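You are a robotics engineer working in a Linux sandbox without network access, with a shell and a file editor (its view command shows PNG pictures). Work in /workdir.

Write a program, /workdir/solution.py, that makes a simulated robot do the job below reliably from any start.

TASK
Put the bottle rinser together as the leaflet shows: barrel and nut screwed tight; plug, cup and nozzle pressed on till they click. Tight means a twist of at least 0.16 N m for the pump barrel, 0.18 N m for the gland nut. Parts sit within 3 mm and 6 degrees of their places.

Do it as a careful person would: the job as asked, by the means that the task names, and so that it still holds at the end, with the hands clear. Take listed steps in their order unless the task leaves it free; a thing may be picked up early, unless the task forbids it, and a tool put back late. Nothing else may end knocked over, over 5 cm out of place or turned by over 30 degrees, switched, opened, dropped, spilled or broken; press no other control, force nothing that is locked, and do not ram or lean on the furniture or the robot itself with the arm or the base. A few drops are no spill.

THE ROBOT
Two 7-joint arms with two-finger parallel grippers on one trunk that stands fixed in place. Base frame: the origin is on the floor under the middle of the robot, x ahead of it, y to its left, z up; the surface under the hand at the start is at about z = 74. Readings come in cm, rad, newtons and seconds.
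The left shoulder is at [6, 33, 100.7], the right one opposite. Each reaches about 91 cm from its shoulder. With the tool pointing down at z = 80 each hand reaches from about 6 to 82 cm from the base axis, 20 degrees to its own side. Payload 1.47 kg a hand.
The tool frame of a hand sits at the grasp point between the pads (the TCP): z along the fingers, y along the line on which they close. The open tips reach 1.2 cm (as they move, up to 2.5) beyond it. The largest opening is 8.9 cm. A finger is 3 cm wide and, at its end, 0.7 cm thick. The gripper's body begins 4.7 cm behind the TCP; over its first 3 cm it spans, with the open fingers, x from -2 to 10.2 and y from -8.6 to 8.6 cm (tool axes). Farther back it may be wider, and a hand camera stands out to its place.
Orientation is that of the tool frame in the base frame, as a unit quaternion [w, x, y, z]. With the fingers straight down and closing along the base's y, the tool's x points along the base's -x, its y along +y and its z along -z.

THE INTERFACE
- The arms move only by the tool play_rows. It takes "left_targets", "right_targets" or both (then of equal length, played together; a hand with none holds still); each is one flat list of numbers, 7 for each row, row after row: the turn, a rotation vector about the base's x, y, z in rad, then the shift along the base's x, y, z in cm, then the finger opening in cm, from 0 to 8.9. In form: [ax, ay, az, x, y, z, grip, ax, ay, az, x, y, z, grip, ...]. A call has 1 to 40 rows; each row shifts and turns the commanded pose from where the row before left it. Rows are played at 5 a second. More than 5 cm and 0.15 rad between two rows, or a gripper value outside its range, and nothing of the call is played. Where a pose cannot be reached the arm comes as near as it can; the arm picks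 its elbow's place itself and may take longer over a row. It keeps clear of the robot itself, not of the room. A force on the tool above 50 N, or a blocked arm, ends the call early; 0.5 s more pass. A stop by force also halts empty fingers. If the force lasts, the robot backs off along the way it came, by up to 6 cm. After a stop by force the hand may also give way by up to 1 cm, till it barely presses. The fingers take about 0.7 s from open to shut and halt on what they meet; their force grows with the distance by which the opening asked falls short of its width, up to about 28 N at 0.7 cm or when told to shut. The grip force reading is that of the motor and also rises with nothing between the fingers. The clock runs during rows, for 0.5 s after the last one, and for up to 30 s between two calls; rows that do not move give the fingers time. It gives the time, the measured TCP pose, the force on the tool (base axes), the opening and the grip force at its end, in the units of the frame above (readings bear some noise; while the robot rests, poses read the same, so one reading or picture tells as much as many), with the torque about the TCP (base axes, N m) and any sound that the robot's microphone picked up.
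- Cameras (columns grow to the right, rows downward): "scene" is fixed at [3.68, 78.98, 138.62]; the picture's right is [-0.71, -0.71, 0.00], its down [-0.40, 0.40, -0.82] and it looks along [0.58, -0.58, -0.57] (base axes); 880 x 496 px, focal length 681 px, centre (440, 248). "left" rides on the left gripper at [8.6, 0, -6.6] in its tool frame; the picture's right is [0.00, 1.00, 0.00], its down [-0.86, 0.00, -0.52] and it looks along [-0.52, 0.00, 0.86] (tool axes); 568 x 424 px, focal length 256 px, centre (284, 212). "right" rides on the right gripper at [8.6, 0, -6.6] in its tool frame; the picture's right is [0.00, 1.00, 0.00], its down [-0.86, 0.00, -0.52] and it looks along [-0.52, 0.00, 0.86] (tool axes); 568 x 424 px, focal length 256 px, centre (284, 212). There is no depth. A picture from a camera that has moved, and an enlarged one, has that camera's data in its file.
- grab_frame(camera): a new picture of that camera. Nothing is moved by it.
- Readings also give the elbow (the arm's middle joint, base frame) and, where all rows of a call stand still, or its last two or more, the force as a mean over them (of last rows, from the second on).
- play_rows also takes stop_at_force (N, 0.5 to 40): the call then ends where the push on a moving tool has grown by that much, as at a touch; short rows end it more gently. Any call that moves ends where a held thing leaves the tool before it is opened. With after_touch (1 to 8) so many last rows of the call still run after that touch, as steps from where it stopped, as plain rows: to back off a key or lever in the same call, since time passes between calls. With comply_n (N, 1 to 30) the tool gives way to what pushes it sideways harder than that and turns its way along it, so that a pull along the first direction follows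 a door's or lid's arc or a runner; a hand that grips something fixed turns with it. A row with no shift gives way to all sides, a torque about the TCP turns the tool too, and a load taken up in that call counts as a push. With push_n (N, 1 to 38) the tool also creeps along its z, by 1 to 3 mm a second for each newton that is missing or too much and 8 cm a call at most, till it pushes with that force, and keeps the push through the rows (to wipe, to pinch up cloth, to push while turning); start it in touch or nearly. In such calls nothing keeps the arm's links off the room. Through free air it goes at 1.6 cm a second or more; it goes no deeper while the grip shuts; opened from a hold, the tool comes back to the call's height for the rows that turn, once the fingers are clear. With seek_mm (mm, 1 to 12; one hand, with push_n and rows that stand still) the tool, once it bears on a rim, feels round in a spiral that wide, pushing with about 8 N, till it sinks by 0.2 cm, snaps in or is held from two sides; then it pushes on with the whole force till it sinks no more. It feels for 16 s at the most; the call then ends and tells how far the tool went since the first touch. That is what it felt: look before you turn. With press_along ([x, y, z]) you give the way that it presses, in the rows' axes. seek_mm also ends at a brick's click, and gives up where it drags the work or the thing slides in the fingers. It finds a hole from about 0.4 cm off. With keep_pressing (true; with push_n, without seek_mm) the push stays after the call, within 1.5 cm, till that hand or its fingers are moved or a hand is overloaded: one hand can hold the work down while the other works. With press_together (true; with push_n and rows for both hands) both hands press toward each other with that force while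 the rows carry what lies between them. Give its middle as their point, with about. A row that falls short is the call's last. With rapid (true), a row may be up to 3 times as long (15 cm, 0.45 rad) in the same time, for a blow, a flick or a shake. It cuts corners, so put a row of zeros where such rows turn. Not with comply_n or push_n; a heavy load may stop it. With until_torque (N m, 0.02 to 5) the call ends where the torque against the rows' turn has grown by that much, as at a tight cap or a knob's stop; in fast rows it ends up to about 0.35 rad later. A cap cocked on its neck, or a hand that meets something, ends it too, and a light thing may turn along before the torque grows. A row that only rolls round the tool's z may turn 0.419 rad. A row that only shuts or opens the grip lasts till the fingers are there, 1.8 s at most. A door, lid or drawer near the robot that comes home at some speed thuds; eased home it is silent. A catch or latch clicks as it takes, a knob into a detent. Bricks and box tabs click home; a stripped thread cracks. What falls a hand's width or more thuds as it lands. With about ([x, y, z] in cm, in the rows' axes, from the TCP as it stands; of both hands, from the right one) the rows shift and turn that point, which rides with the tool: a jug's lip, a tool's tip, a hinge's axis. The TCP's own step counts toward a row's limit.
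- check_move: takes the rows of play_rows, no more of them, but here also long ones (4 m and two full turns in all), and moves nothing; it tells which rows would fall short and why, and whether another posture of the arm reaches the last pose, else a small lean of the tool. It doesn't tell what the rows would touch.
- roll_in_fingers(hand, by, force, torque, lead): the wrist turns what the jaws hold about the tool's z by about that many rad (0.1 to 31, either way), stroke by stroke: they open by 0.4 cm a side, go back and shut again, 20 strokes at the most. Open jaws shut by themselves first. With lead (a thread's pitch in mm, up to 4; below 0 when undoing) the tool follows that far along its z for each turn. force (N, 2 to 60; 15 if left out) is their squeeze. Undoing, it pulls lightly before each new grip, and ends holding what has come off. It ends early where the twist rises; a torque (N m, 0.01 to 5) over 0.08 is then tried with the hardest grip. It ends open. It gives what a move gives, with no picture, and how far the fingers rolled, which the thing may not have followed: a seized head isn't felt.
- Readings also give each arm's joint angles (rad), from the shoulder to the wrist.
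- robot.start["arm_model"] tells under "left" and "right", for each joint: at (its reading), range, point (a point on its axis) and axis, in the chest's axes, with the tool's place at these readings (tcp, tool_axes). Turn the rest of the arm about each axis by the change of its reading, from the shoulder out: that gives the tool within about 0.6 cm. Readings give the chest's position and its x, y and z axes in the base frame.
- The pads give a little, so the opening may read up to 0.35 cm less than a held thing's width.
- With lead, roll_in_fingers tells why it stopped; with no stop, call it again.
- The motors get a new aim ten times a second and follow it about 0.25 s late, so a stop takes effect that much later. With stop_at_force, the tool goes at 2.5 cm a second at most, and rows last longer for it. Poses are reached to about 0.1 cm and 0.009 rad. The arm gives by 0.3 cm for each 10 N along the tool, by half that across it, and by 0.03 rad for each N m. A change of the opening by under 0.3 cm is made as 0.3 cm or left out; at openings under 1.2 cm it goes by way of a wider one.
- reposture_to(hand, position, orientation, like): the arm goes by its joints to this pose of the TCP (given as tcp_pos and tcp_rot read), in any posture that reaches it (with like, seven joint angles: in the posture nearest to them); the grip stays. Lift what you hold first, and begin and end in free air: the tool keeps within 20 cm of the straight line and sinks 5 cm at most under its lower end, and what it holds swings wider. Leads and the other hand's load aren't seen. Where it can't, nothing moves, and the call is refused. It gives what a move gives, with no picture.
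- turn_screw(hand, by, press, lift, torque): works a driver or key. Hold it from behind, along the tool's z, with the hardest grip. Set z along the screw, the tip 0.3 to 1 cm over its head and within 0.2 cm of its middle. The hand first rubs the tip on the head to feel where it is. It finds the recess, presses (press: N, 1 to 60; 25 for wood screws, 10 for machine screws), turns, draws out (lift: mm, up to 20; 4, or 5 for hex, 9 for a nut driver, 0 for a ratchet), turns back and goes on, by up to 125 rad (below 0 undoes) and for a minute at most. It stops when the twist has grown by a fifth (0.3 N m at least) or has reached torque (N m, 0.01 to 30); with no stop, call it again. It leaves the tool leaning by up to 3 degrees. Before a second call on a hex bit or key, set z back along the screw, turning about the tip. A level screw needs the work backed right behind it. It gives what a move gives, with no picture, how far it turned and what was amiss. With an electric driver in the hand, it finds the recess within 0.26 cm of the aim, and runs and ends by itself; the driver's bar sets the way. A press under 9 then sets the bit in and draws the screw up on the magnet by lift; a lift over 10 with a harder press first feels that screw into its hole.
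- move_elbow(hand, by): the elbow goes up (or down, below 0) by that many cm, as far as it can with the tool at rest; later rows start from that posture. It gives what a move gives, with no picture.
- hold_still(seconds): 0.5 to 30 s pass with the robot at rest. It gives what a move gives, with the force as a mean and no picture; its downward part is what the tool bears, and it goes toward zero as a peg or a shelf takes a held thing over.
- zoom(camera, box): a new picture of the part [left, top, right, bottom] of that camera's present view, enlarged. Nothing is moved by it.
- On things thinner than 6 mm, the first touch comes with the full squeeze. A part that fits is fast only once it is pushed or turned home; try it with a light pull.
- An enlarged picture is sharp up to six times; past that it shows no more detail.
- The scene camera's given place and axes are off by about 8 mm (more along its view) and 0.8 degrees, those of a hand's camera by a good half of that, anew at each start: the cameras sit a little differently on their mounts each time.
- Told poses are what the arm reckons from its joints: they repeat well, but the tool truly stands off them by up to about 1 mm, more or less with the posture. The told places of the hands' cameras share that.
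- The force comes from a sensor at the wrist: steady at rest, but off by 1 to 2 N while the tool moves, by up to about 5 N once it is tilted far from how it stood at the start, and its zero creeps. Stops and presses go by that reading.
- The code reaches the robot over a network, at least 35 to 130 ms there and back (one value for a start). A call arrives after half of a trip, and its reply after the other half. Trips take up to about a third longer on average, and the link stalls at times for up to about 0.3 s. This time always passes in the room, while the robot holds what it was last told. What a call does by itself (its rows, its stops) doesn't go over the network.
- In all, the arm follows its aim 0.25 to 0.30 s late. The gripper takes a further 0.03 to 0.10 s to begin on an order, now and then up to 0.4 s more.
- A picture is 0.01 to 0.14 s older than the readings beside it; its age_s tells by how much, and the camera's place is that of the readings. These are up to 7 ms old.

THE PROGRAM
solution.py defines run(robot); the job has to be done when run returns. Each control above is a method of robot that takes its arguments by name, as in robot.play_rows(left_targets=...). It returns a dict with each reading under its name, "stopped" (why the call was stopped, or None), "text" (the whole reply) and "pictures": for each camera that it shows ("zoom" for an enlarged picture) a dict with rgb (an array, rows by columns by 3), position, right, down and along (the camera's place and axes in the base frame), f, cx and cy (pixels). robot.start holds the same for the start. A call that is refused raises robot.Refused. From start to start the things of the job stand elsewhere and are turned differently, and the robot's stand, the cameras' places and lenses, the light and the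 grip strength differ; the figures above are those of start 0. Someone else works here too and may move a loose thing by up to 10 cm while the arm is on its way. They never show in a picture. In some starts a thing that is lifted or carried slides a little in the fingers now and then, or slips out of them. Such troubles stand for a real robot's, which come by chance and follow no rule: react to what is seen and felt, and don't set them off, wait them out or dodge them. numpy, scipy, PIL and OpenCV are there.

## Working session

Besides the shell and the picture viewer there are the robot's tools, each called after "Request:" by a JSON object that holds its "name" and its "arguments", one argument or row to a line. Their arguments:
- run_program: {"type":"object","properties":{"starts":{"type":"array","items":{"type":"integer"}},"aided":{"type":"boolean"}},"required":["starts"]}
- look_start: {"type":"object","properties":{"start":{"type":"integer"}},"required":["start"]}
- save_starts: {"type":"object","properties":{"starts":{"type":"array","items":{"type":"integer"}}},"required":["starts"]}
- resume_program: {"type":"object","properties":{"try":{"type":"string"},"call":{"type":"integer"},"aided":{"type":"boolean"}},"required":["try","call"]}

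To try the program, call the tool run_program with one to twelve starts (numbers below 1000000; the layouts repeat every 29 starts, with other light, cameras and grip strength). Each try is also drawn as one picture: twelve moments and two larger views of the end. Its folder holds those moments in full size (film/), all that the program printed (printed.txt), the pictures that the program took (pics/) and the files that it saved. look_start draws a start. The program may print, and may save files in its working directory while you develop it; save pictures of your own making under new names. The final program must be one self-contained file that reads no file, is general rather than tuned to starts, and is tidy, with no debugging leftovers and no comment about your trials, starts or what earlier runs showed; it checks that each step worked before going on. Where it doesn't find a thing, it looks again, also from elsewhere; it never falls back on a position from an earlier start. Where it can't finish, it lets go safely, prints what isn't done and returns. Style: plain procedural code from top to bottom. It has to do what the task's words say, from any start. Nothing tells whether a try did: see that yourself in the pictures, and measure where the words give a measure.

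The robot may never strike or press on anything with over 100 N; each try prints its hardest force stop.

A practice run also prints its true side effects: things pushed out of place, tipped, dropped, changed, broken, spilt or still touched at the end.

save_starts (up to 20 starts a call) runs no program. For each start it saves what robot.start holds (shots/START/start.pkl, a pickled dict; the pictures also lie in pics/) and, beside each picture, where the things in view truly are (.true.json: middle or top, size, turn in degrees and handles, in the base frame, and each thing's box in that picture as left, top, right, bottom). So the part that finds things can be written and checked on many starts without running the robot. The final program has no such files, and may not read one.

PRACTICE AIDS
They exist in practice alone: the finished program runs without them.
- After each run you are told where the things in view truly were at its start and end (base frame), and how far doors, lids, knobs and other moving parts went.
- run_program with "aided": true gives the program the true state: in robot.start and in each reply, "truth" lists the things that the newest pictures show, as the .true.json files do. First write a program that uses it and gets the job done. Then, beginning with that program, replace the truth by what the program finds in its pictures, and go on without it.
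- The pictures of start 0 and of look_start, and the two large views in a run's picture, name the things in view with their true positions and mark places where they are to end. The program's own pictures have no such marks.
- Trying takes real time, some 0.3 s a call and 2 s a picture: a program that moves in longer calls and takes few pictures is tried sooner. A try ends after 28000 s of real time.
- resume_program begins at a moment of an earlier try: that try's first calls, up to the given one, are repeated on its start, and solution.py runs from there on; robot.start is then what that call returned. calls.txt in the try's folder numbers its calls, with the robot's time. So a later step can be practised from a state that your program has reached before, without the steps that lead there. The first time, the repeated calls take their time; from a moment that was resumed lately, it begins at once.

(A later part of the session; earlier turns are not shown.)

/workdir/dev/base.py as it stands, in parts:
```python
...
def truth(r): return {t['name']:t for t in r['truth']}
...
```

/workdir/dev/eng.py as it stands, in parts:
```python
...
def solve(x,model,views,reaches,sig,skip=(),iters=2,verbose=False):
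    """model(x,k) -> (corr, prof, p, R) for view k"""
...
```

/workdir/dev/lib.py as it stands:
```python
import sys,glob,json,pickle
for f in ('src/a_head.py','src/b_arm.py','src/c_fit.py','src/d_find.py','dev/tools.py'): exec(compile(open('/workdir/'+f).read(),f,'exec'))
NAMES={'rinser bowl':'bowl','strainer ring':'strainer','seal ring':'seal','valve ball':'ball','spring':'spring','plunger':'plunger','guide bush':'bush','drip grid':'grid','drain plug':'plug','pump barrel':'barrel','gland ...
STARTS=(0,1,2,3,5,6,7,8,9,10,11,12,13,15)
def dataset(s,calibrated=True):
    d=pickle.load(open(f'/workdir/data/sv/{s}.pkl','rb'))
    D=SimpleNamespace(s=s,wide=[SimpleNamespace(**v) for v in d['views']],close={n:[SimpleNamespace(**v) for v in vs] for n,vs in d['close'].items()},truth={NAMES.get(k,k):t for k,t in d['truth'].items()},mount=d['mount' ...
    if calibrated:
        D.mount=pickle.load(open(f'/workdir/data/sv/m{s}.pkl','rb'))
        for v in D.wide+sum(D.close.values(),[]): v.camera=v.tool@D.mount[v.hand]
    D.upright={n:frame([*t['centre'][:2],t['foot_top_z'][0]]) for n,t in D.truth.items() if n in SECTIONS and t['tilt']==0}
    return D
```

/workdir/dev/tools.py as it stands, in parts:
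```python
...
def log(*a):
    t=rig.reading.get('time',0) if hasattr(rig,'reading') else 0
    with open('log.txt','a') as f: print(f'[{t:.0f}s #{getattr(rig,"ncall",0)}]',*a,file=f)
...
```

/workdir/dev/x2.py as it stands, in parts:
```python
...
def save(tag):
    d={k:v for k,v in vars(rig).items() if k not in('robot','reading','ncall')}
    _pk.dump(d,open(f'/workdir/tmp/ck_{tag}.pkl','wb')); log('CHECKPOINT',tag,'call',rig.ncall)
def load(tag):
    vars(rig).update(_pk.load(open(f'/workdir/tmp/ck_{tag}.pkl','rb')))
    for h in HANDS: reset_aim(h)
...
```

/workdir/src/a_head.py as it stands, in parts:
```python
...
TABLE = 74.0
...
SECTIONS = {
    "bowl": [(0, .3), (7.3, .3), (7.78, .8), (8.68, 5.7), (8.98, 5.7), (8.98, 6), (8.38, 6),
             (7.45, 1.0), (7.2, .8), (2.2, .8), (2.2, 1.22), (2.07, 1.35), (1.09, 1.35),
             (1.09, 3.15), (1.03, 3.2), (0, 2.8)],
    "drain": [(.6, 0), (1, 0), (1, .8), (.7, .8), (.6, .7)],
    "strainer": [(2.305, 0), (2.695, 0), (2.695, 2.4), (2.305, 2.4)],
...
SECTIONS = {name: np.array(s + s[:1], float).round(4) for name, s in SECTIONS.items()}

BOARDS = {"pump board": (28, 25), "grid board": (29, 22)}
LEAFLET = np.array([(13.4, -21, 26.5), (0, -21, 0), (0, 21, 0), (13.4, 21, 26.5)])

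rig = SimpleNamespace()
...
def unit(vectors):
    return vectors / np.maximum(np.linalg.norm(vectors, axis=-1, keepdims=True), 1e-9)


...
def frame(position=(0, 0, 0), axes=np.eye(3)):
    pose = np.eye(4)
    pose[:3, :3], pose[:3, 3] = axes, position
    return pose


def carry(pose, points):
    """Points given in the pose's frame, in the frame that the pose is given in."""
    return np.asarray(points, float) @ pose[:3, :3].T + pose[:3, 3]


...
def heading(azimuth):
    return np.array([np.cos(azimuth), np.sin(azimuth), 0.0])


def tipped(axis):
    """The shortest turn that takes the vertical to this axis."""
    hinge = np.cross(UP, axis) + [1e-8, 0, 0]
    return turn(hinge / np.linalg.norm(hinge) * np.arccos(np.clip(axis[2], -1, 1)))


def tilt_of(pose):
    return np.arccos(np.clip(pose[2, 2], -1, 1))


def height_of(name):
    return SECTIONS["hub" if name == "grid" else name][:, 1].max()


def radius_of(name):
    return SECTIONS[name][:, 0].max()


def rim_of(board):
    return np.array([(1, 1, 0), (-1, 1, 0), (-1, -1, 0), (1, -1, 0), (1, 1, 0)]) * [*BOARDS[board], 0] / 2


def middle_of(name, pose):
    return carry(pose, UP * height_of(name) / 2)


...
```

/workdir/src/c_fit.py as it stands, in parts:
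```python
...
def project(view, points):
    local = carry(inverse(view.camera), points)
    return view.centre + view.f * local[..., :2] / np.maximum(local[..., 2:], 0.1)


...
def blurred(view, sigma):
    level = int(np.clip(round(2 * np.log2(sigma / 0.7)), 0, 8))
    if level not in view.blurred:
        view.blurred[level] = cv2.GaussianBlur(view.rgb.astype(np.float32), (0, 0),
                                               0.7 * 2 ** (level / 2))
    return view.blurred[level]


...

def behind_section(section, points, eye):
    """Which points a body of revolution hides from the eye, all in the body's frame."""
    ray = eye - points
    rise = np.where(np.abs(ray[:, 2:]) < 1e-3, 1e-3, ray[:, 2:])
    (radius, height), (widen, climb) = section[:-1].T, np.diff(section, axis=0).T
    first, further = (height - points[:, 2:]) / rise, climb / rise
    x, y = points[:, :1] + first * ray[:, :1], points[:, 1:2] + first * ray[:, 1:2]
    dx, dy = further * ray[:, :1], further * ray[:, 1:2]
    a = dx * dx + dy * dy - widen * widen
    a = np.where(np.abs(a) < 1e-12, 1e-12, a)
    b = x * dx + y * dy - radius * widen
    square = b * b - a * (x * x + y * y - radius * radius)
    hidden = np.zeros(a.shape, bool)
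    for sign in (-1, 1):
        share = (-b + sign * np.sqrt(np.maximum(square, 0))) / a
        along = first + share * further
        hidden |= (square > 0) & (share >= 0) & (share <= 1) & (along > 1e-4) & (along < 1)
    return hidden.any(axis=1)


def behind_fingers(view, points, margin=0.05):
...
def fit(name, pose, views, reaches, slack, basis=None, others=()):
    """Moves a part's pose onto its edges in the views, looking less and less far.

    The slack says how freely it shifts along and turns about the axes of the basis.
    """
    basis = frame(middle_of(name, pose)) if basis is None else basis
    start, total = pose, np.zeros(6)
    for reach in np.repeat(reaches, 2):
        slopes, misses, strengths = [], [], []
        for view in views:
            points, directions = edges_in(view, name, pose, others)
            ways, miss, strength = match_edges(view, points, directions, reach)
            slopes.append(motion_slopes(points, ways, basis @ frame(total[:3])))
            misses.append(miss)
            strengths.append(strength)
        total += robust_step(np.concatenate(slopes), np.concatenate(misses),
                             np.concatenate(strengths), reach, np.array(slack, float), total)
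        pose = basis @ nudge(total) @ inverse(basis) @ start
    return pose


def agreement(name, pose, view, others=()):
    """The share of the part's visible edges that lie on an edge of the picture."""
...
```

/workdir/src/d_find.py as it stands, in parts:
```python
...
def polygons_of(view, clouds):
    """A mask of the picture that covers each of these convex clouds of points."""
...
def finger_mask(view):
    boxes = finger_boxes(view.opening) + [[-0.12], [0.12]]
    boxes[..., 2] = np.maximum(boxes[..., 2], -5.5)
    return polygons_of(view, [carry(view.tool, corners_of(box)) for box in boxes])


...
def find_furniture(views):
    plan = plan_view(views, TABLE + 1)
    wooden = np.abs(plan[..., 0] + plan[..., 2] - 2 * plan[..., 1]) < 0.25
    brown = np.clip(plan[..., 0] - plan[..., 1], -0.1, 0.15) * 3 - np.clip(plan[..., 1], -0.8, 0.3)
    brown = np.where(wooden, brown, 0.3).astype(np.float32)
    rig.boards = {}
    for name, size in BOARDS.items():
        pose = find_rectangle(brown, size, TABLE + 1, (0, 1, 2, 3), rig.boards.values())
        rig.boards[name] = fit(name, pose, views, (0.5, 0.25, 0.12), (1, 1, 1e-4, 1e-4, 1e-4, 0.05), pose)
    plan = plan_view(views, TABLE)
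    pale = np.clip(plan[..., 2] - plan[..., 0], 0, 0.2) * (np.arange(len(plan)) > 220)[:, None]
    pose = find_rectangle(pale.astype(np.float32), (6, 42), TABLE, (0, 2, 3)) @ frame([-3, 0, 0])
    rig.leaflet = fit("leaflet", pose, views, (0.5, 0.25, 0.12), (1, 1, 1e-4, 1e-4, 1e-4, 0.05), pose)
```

```bash
cd /workdir && python3 - <<'EOF'
s=open('/workdir/src/a_head.py').read()
s=s.replace('''LEAFLET = ''','''# The boards' pegs and rings as (x, y, radius, height).
PEGS = {"pump board": [(10, 8.5, 1.0, 1.15), (10, 0, 1.61, .85), (10, -8.5, .4, 1.4), (0, 8.5, .3, .5),
                       (-10, 8.5, 1.03, .5), (-10, 0, 1.0, .1), (-10, -8.5, .66, 1.4)],
        "grid board": [(-10.85, -5, .93, .7)]}
LEAFLET = ''')
s=s.replace('''BOARDS = {''','''COLOURS = {"bowl": "red", "cup": "red", "seal": "orange", "plunger": "yellow", "bush": "green",
           "strainer": "blue", "nut": "blue", "plug": "black", "nozzle": "black", "grid": "white",
           "barrel": "white", "spring": "steel", "ball": "steel"}
BOARDS = {''')
open('/workdir/src/a_head.py','w').write(s)
s=open('/workdir/src/d_find.py').read()
s=s.replace('''        rig.boards[name] = fit(name, pose, views, (0.5, 0.25, 0.12), (1, 1, 1e-4, 1e-4, 1e-4, 0.05), pose)
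''','''        fits = [fit(name, pose @ frame([0, aside, 0]), views, (0.3, 0.12), ON_TABLE)
                for aside in (-0.6, 0, 0.6)]
        rig.boards[name] = max(fits, key=lambda f: sum(agreement(name, f, view) for view in views))
''').replace("(0.5, 0.25, 0.12), (1, 1, 1e-4, 1e-4, 1e-4, 0.05), pose)","(0.5, 0.25, 0.12), ON_TABLE)")
open('/workdir/src/d_find.py','w').write(s)
s=open('/workdir/src/c_fit.py').read()
s=s.replace("basis = frame(middle_of(name, pose)) if basis is None else basis","if basis is None:\n        basis = frame(middle_of(name, pose) if name in SECTIONS else pose[:3, 3])")
s=s.replace("def behind_section(","ON_TABLE = (1, 1, 1e-4, 1e-4, 1e-4, 0.05)\n\n\ndef behind_section(",1)
open('/workdir/src/c_fit.py','w').write(s)
EOF
cat >> src/d_find.py <<'EOF'


# ---------------------------------------------------------------- finding the parts

def scale_of(view):
    """About how many pixels a cm takes on the table."""
    ray = view.camera[:3, :3] @ np.r_[(view.rgb.shape[1::-1] - 2 * view.centre) / 2 / view.f, 1]
    return view.f * -ray[2] / (view.camera[2, 3] - TABLE - 2)


def colour_masks(view, colour):
    """Masks of what looks like this colour, from a lenient one to a strict one."""
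    picture = np.log(blurred(view, scale_of(view) / 40) + 4)
    red, blue = picture[..., 0] - picture[..., 1], picture[..., 2] - picture[..., 1]
    if colour == "red":
        return [(red > 0.3) & (red + blue > level) for level in (0.25, 0.5)]
    if colour == "orange":
        return [(red > level) & (red + blue < 0.35) & (2 * red + blue > 0) for level in (0.48, 0.56)]
    if colour == "yellow":
        return [(blue < level) & (red > 0) & (red < 0.55) for level in (-0.65, -0.9)]
    if colour == "green":
        return [(red < level) & (blue < 0) for level in (0.0, -0.15)]
    if colour == "blue":
        return [(blue > level) & (blue > red + level) for level in (-0.12, -0.03, 0.08)]
    if colour == "black":
        return [(picture.max(axis=2) < np.log(level)) & (abs(red + blue) < 0.25) & (blue < 0.1)
                for level in (80, 64, 50, 40, 31)]
    if colour == "white":
        pale = blue - red
        plain = (abs(red + blue) < 0.2) & (pale < 0)
        return [plain & (pale > level) for level in np.median(pale) + np.arange(-0.03, 0.3, 0.04)]
    grey = np.log(blurred(view, 0.7)[..., 1] + 10)
    size = 2 * int(0.12 * scale_of(view)) + 3
    disc = cv2.getStructuringElement(cv2.MORPH_ELLIPSE, (size, size))
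    speckle = cv2.morphologyEx(grey, cv2.MORPH_CLOSE, disc) - cv2.morphologyEx(grey, cv2.MORPH_OPEN, disc)
    return [cv2.morphologyEx(speckle, cv2.MORPH_CLOSE, disc) > level for level in (0.12, 0.18, 0.27, 0.4)]


def outlines_in(view, colour, covered):
    """Each patch of the colour as the planes through the eye that touch it from all sides.

    A plane is (normal, offset, weight); it weighs little where something cuts the patch off.
    """
    cut = cv2.dilate(np.pad(covered[1:-1, 1:-1], 1, constant_values=1), np.ones((7, 7)))
    sides = np.array([heading(a)[:2] for a in np.arange(24) * np.pi / 12])
    speck = np.ones((2 * int(0.04 * scale_of(view)) + 3,) * 2)
    outlines = []
    for mask in colour_masks(view, colour):
        mask = cv2.morphologyEx((mask & (covered == 0)).astype(np.uint8), cv2.MORPH_OPEN, speck)
        for contour in cv2.findContours(mask, cv2.RETR_LIST, cv2.CHAIN_APPROX_SIMPLE)[0]:
            if cv2.contourArea(contour, True) < -(0.4 * scale_of(view)) ** 2:
                touch = contour[(contour[:, 0] @ sides.T).argmax(axis=0), 0]
                offsets = ((touch - view.centre) * sides).sum(axis=1) + 0.5
                normals = unit(np.c_[sides, -offsets / view.f]) @ view.camera[:3, :3].T
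                weights = np.where(cut[touch[:, 1], touch[:, 0]], 1e-3, 1.0)
                outlines.append(np.c_[normals, normals @ view.camera[:3, 3], weights])
    return outlines


def extent_of(name, axes, normals):
    """How far a part with each of these axes reaches from its middle along each normal."""
    section = SECTIONS[name] if name != "grid" else np.r_[SECTIONS[name], SECTIONS["hub"]]
    radii, heights = cv2.convexHull(section.astype(np.float32))[:, 0].T
    cosines = (axes @ normals.T)[..., None]
    if name == "ball":
        return np.full(cosines.shape[:2], radius_of(name))
    return (cosines * (heights - height_of(name) / 2)
            + np.sqrt(np.maximum(1 - cosines ** 2, 0)) * radii).max(axis=2)


def axes_to_try(name, count):
    """Axes spread evenly over all the ways that the part may lie; the first is upright."""
    lowest = {"bowl": 1, "ball": 1, "grid": 0.9, "seal": 0, "strainer": 0, "spring": 0}.get(name, -1)
    rises = np.linspace(1, lowest, int(count * (1 - lowest) / 2) + 1)
    angles, flat = 2.39996 * np.arange(len(rises)), np.sqrt(1 - rises ** 2)
    return np.c_[flat * np.cos(angles), flat * np.sin(angles), rises]


def fit_outline(name, planes, axes):
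    """For each axis, where the part's middle lies within the planes, and how well it fits."""
    planes = np.r_[planes, [[0, 0, -1, -TABLE - 0.6, 0.02]]]
    normals, weights = planes[:, :3], planes[:, 4]
    wanted = planes[:, 3] - extent_of(name, axes, normals)
    tolerance = 0.07 + 0.025 * size_of(name)
    trust = np.ones_like(wanted)
    for width in (8, 4, 2, 1.5):
        weighted = (trust * weights)[:, None] * normals.T
        middles = np.linalg.solve(weighted @ normals, weighted @ wanted[..., None])[..., 0]
        misses = (middles @ normals.T - wanted) / tolerance
        trust = 1 / (1 + (misses / width) ** 2) ** 2
        trust[:, -1] = 1
    quality = (1 / (1 + misses[:, :-1] ** 2)) @ weights[:-1] / (0.3 + 0.7 * weights[:-1]).sum()
    return middles, quality / (1 + (misses[:, -1] * tolerance / 2.5) ** 4)


def pose_from(name, middle, axis):
    return frame(middle - axis * height_of(name) / 2, tipped(axis))


def covered_in(view, name):
    clouds = [carry(rig.leaflet, LEAFLET)] if COLOURS[name] in ("white", "steel") else []
    return finger_mask(view) | polygons_of(view, clouds)


def sightings_of(name, views):
    """Patches in the shape of the part as (quality, middle, view's index, planes), best first."""
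    found, axes = [], axes_to_try(name, 150)
    for index, view in enumerate(views):
        for planes in outlines_in(view, COLOURS[name], covered_in(view, name)):
            if fit_outline(name, planes, axes[::12])[1].max() > 0.1:
                middles, quality = fit_outline(name, planes, axes)
                found.append((quality.max(), middles[quality.argmax()], index, planes))
    return sorted([s for s in found if s[0] > 0.25], key=lambda s: -s[0])


def in_sight(view, point):
    pixel = project(view, point) / view.rgb.shape[1::-1]
    return (abs(pixel - 0.5) < 0.48).all() and not behind_fingers(view, point[None], 0.2)[0]


def locate(name, views, tries=3):
    """The part's most likely poses in these views as (score, pose), best first."""
    sightings, results = sightings_of(name, views), []
    while sightings and len(results) < tries:
        spot = sightings[0][1]
        near = [np.linalg.norm((s[1] - spot) * [1, 1, 0.5]) < 1.2 + 0.2 * size_of(name) for s in sightings]
        group = {s[2]: s[3] for s, close in reversed(list(zip(sightings, near))) if close}
        sightings = [s for s, close in zip(sightings, near) if not close]
        seeing = [view for view in views if in_sight(view, spot)]
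        axes = axes_to_try(name, 3000)
        middles, quality = fit_outline(name, np.concatenate(list(group.values())), axes)
        quality *= len(group) / max(len(seeing), len(group), 2)
        fits, left = [], quality * (quality > 0.7 * quality.max())
        while left.max() > 0 and len(fits) < 4:
            best = left.argmax()
            left *= axes @ axes[best] < 0.9
            pose = pose_from(name, middles[best], axes[best])
            if COLOURS[name] == "steel" or not seeing:
                fits.append((quality[best], pose))
                continue
            pose = fit(name, pose, seeing, (0.25, 0.12, 0.06), FREE)
            edges = np.mean([agreement(name, pose, view) for view in seeing])
            fits.append((0.3 * quality[best] + 0.7 * edges, pose))
        results.append(max(fits, key=lambda f: f[0]))
    return sorted(results, key=lambda r: -r[0])
EOF
python3 - <<'EOF'
s=open('/workdir/src/a_head.py').read()
s=s.replace('''def rim_of(''','''def size_of(name):
    """The radius of a ball round the part."""
    return np.hypot(radius_of(name), height_of(name) / 2)


def rim_of(''')
open('/workdir/src/a_head.py','w').write(s)
s=open('/workdir/src/c_fit.py').read()
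s=s.replace("ON_TABLE = (1, 1, 1e-4, 1e-4, 1e-4, 0.05)\n","ON_TABLE = (1, 1, 1e-4, 1e-4, 1e-4, 0.05)\nFREE = (0.5, 0.5, 0.5, 0.2, 0.2, 0.2)\n")
open('/workdir/src/c_fit.py','w').write(s)
EOF
cat > tmp/v8.py <<'EOF'
exec(open('/workdir/dev/lib.py').read())
import time
cv2.setNumThreads(1)
mode=sys.argv[1]; names=sys.argv[2].split(',') if len(sys.argv)>2 and sys.argv[2]!='all' else list(COLOURS)
SS=list(map(int,sys.argv[3:])) or STARTS
R={}
for s in SS:
    D=dataset(s)
    f=f'/workdir/data/sv/f{s}.pkl'
    if not _os.path.exists(f): find_furniture(D.wide); pickle.dump((rig.boards,rig.leaflet),open(f,'wb'))
    rig.boards,rig.leaflet=pickle.load(open(f,'rb'))
    for n in names:
        vs=D.wide if mode=='wide' else D.close.get(n)
        if not vs: continue
        t0=time.time(); r=locate(n,vs); t=D.truth[n]
        if not r: print(s,n,'NONE'); continue
        p=r[0][1]; e=middle_of(n,p)-t['centre']; tl=np.degrees(tilt_of(p)); tt=t['tilt']
        if n in('seal','strainer','spring'): tt=min(tt,180-tt); tl=min(tl,180-tl)
        if n=='ball': tt=tl
        R.setdefault(n,[]).append([r[0][0],r[1][0] if len(r)>1 else 0,np.linalg.norm(e),abs(tl-tt),time.time()-t0])
        if np.linalg.norm(e)>(0.35 if mode=='wide' else 0.17) or abs(tl-tt)>(8 if mode=='wide' else 3): print(s,n,'err',e.round(2),'tilt',round(tl),tt,[(round(a,2),np.linalg.norm(middle_of(n,b)-t['centre']).round(1)) for a,b in r])
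for n,x in R.items():
    x=np.array(x); print(f'{n:9} score min {x[:,0].min():.2f} med {np.median(x[:,0]):.2f} second max {x[:,1].max():.2f} margin {(x[:,0]-x[:,1]).min():.2f} err med {np.median(x[:,2]):.2f} tilt med {np.median(x[:,3]):.1f} max {x[:,3].max():.1f} t {x[:,4].mean():.1f}')
EOF
export OMP_NUM_THREADS=1 OPENBLAS_NUM_THREADS=1; (time python3 tmp/v8.py close > tmp/o1.txt 2>&1) 2>&1 | grep real & (time python3 tmp/v8.py wide > tmp/o2.txt 2>&1) 2>&1 | grep real; wait; sed 's/np.float64//g' tmp/o1.txt tmp/o2.txt
```

```text
real	0m44.966s
real	1m31.947s
1 plug err [-0.04  0.07  0.51] tilt 180 0 [((0.47), (0.5)), ((0.21), (4.8)), ((0.14), (3.0))]
1 ball err [ 0.    0.08 -0.2 ] tilt 0 0.0 [((0.73), (0.2)), ((0.25), (7.2)), ((0.21), (2.6))]
2 ball err [-0.08 -0.01 -0.19] tilt 0 0.0 [((0.74), (0.2)), ((0.5), (3.2)), ((0.2), (2.3))]
3 cup err [0.14 0.13 0.14] tilt 54 55 [((0.6), (0.2))]
3 plunger err [0.09 0.12 0.33] tilt 1 0 [((0.67), (0.4)), ((0.23), (12.3)), ((0.15), (2.4))]
3 bush err [0.03 0.12 0.24] tilt 0 0 [((0.73), (0.3))]
3 nut err [0.09 0.13 0.21] tilt 22 21 [((0.66), (0.3))]
3 plug err [0.16 0.22 0.2 ] tilt 12 0 [((0.48), (0.3))]
3 nozzle err [0.01 0.16 0.18] tilt 1 0 [((0.81), (0.2)), ((0.22), (6.1))]
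3 barrel err [-0.21 -0.16  0.22] tilt 82 91 [((0.44), (0.3)), ((0.27), (10.8)), ((0.23), (2.7))]
5 plug err [ 0.03 -0.02  0.49] tilt 179 0 [((0.45), (0.5)), ((0.26), (6.8)), ((0.09), (3.2))]
5 ball err [ 0.13 -0.04 -0.18] tilt 0 0.0 [((0.71), (0.2)), ((0.22), (2.5)), ((0.18), (6.0))]
6 plug err [-3.45  3.87 -0.23] tilt 177 0 [((0.66), (5.2)), ((0.65), (0.1)), ((0.21), (3.4))]
7 ball err [ 0.01 -0.04 -0.18] tilt 0 0.0 [((0.77), (0.2)), ((0.36), (2.8)), ((0.24), (7.4))]
8 nozzle err [-0.01  0.03 -0.81] tilt 180 0 [((0.75), (0.8))]
8 barrel err [0.04 0.15 0.12] tilt 0 0 [((0.74), (0.2)), ((0.42), (1.6)), ((0.37), (10.8))]
9 barrel err [-0.72 -0.14  0.21] tilt 16 0 [((0.51), (0.8)), ((0.33), (10.4)), ((0.2), (9.3))]
9 ball err [ 0.07  0.04 -0.17] tilt 0 0.0 [((0.73), (0.2)), ((0.35), (2.0)), ((0.22), (3.5))]
10 plug err [0.11 0.16 0.  ] tilt 11 0 [((0.45), (0.2)), ((0.25), (5.1)), ((0.11), (4.1))]
10 ball err [ 0.05  0.   -0.32] tilt 0 0.0 [((0.65), (0.3))]
11 plunger err [-0.07 -0.    0.39] tilt 4 0 [((0.52), (0.4))]
12 plug err [ 0.11 -0.05 -0.01] tilt 12 0 [((0.48), (0.1)), ((0.39), (5.4))]
12 spring err [ 0.37 -0.19  0.65] tilt 81 90 [((0.46), (0.8)), ((0.42), (1.1)), ((0.25), (8.7))]
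12 ball err [-0.03  0.01 -0.22] tilt 0 0.0 [((0.62), (0.2)), ((0.27), (2.3))]
13 plug err [ 4.71  2.75 -0.53] tilt 0 0 [((0.52), (5.5)), ((0.3), (0.5)), ((0.1), (2.7))]
13 ball err [-0.1   0.02 -0.29] tilt 0 0.0 [((0.61), (0.3)), ((0.33), (1.1)), ((0.22), (2.8))]
15 plunger err [-0.02  0.04  0.37] tilt 5 0 [((0.42), (0.4)), ((0.27), (5.9)), ((0.17), (1.3))]
15 ball err [-0.02  0.07 -0.18] tilt 0 0.0 [((0.72), (0.2)), ((0.46), (5.2)), ((0.39), (1.0))]
bowl      score min 0.70 med 0.76 second max 0.19 margin 0.52 err med 0.04 tilt med 0.2 max 0.5 t 0.1
cup       score min 0.60 med 0.86 second max 0.45 margin 0.41 err med 0.07 tilt med 0.2 max 0.7 t 0.1
seal      score min 0.74 med 0.84 second max 0.00 margin 0.74 err med 0.09 tilt med 0.3 max 0.5 t 0.1
plunger   score min 0.42 med 0.68 second max 0.27 margin 0.14 err med 0.12 tilt med 0.2 max 5.2 t 0.1
bush      score min 0.68 med 0.75 second max 0.00 margin 0.68 err med 0.06 tilt med 0.2 max 0.6 t 0.1
strainer  score min 0.76 med 0.85 second max 0.00 margin 0.76 err med 0.06 tilt med 0.2 max 0.5 t 0.1
nut       score min 0.64 med 0.71 second max 0.00 margin 0.64 err med 0.05 tilt med 0.2 max 0.8 t 0.1
plug      score min 0.45 med 0.59 second max 0.65 margin 0.01 err med 0.14 tilt med 0.8 max 179.7 t 0.3
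nozzle    score min 0.74 med 0.81 second max 0.56 margin 0.25 err med 0.06 tilt med 0.3 max 179.9 t 0.2
grid      score min 0.90 med 0.92 second max 0.42 margin 0.48 err med 0.06 tilt med 0.2 max 0.3 t 0.1
barrel    score min 0.44 med 0.74 second max 0.48 margin 0.17 err med 0.10 tilt med 0.2 max 16.0 t 0.3
spring    score min 0.46 med 0.90 second max 0.44 margin 0.04 err med 0.09 tilt med 0.0 max 8.6 t 0.1
ball      score min 0.58 med 0.71 second max 0.55 margin 0.04 err med 0.19 tilt med 0.0 max 0.0 t 0.1
0 plug err [10.53 -7.6  -1.51] tilt 6 0 [((0.77), (13.1)), ((0.75), (0.1)), ((0.34), (29.7))]
0 nozzle err [-0.    0.02 -0.63] tilt 177 0 [((0.83), (0.6)), ((0.65), (13.1)), ((0.36), (31.3))]
1 ball err [-20.44  54.24  -0.25] tilt 0 0.0 [((0.43), (58.0)), ((0.25), (52.6)), ((0.24), (63.9))]
2 plunger err [ 0.92 -0.21 -1.38] tilt 0 0 [((0.65), (1.7))]
3 ball err [-14.12 -12.67  -0.92] tilt 0 0.0 [((0.36), (19.0)), ((0.35), (48.4)), ((0.27), (60.6))]
5 nozzle err [-0.02  0.03 -0.59] tilt 175 0 [((0.77), (0.6)), ((0.64), (16.1)), ((0.58), (6.6))]
5 ball err [  7.53 -67.52  -0.21] tilt 0 0.0 [((0.32), (67.9)), ((0.23), (70.0)), ((0.22), (61.7))]
6 plunger err [ 0.99 -0.24 -0.79] tilt 1 0 [((0.49), (1.3)), ((0.36), (27.2)), ((0.27), (0.3))]
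6 plug err [-3.35  3.81 -0.53] tilt 6 0 [((0.73), (5.1)), ((0.66), (0.4)), ((0.57), (12.9))]
6 ball err [ -0.82 -65.51  -0.35] tilt 0 0.0 [((0.35), (65.5)), ((0.35), (1.3)), ((0.22), (33.9))]
7 plunger err [ 0.49 -0.43 -0.34] tilt 2 0 [((0.5), (0.7)), ((0.4), (2.0))]
7 ball err [-7.05 43.23  0.06] tilt 0 0.0 [((0.39), (43.8)), ((0.38), (0.4)), ((0.23), (45.0))]
8 ball err [-0.22  0.13  0.38] tilt 0 0.0 [((0.48), (0.5)), ((0.3), (58.6)), ((0.22), (63.4))]
9 nozzle err [ 0.04  0.03 -0.68] tilt 178 0 [((0.84), (0.7)), ((0.81), (19.2)), ((0.55), (6.7))]
10 plunger err [-0.35  0.12  0.78] tilt 2 0 [((0.74), (0.9))]
10 nozzle err [ 0.02  0.05 -0.63] tilt 177 0 [((0.79), (0.6)), ((0.77), (10.3)), ((0.27), (21.8))]
10 ball err [0.06 0.39 0.02] tilt 0 0.0 [((0.67), (0.4)), ((0.21), (74.7)), ((0.19), (72.4))]
11 plunger err [-0.25  0.13  0.29] tilt 4 0 [((0.58), (0.4)), ((0.49), (0.8))]
11 nozzle err [-0.03  0.03 -0.68] tilt 177 0 [((0.8), (0.7)), ((0.8), (18.7)), ((0.48), (12.4))]
11 ball err [-66.95  92.42  -0.98] tilt 0 0.0 [((0.36), (114.1)), ((0.36), (41.8)), ((0.33), (8.2))]
12 spring err [0.2  0.35 0.77] tilt 77 90 [((0.58), (0.9)), ((0.23), (65.2)), ((0.21), (63.9))]
12 ball err [-11.26  60.69   0.56] tilt 0 0.0 [((0.39), (61.7)), ((0.36), (0.6)), ((0.09), (67.2))]
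13 cup err [ 6.03 19.1   1.37] tilt 84 55 [((0.48), (20.1)), ((0.39), (42.5)), ((0.29), (50.8))]
13 plunger err [-0.43  0.13  0.72] tilt 2 0 [((0.7), (0.8)), ((0.23), (28.2)), ((0.2), (48.3))]
13 plug err [ 4.71  2.67 -0.69] tilt 3 0 [((0.71), (5.5)), ((0.57), (0.4)), ((0.17), (38.4))]
13 nozzle err [-0.03 -0.03 -0.88] tilt 177 0 [((0.8), (0.9)), ((0.63), (16.9)), ((0.16), (35.5))]
13 ball err [-34.84  55.48  -0.54] tilt 0 0.0 [((0.39), (65.5)), ((0.35), (41.4)), ((0.33), (70.8))]
15 plug err [ 5.26 11.62 -0.66] tilt 3 0 [((0.72), (12.8)), ((0.72), (0.2)), ((0.57), (12.4))]
15 ball err [-12.19  55.19   0.63] tilt 0 0.0 [((0.4), (56.5)), ((0.24), (44.6)), ((0.22), (50.0))]
bowl      score min 0.66 med 0.74 second max 0.29 margin 0.45 err med 0.06 tilt med 0.2 max 0.4 t 0.2
cup       score min 0.48 med 0.88 second max 0.56 margin 0.09 err med 0.09 tilt med 0.4 max 29.2 t 0.3
seal      score min 0.64 med 0.85 second max 0.66 margin 0.18 err med 0.10 tilt med 0.8 max 5.4 t 0.2
plunger   score min 0.49 med 0.76 second max 0.49 margin 0.09 err med 0.29 tilt med 0.7 max 6.9 t 0.2
bush      score min 0.72 med 0.81 second max 0.55 margin 0.21 err med 0.08 tilt med 0.9 max 1.5 t 0.3
strainer  score min 0.80 med 0.88 second max 0.58 margin 0.26 err med 0.06 tilt med 0.1 max 0.9 t 0.2
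nut       score min 0.77 med 0.80 second max 0.65 margin 0.18 err med 0.07 tilt med 0.9 max 2.7 t 0.3
plug      score min 0.71 med 0.79 second max 0.76 margin 0.00 err med 0.10 tilt med 1.5 max 6.0 t 1.4
nozzle    score min 0.77 med 0.82 second max 0.81 margin 0.01 err med 0.17 tilt med 1.8 max 177.7 t 1.3
grid      score min 0.88 med 0.91 second max 0.36 margin 0.52 err med 0.06 tilt med 0.0 max 0.2 t 0.5
barrel    score min 0.66 med 0.81 second max 0.70 margin 0.09 err med 0.12 tilt med 0.1 max 2.0 t 1.2
spring    score min 0.58 med 0.84 second max 0.52 margin 0.22 err med 0.11 tilt med 2.1 max 13.4 t 0.2
ball      score min 0.32 med 0.39 second max 0.38 margin 0.00 err med 50.16 tilt med 0.0 max 0.0 t 0.1
```

```bash
cd /workdir && cat > tmp/v9.py <<'EOF'
exec(open('/workdir/dev/lib.py').read())
def crop(v,img,p,r,n=120):
    u=project(v,p); sc=v.f/((p-v.camera[:3,3])@v.camera[:3,2]); k=n/2/r/sc
    return cv2.warpAffine(img,np.array([[k,0,n/2-k*u[0]],[0,k,n/2-k*u[1]]]),(n,n),flags=cv2.INTER_LINEAR)
def cue(v):
    sc=scale_of(v); grey=np.log(blurred(v,max(0.7,sc/45))[...,1]+10)
    size = 2 * int(0.12 * sc) + 3
    disc = cv2.getStructuringElement(cv2.MORPH_ELLIPSE, (size, size))
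    hi=cv2.morphologyEx(grey, cv2.MORPH_TOPHAT, disc); lo=cv2.morphologyEx(grey, cv2.MORPH_BLACKHAT, disc)
    big=cv2.getStructuringElement(cv2.MORPH_ELLIPSE, (2*int(0.2*sc)+3,)*2)
    return cv2.morphologyEx(hi+lo,cv2.MORPH_CLOSE,big),cv2.morphologyEx(hi,cv2.MORPH_CLOSE,big)
jet=lambda x: cv2.applyColorMap(np.clip(x*400,0,255).astype(np.uint8),cv2.COLORMAP_JET)[...,::-1].copy()
cols=[]
for n,r,ss in (('ball',2.5,(1,3,5,6,7,10,13)),('spring',3.5,(0,1,3,7,8,12,13))):
  for s in ss:
    D=dataset(s); p=np.array(D.truth[n]['centre'])
    vs=sorted([v for v in D.wide if in_sight(v,p)],key=lambda v:np.linalg.norm(v.camera[:3,3]-p))
    cols.append(np.vstack([crop(v,im,p,r) for v in (vs[0],vs[-1],D.close[n][0]) for im in (v.rgb,*map(jet,cue(v)))]))
_Im.fromarray(np.hstack(cols)).save('/workdir/tmp/a.png')
EOF
python3 tmp/v9.py
```

```text
(no output)
```

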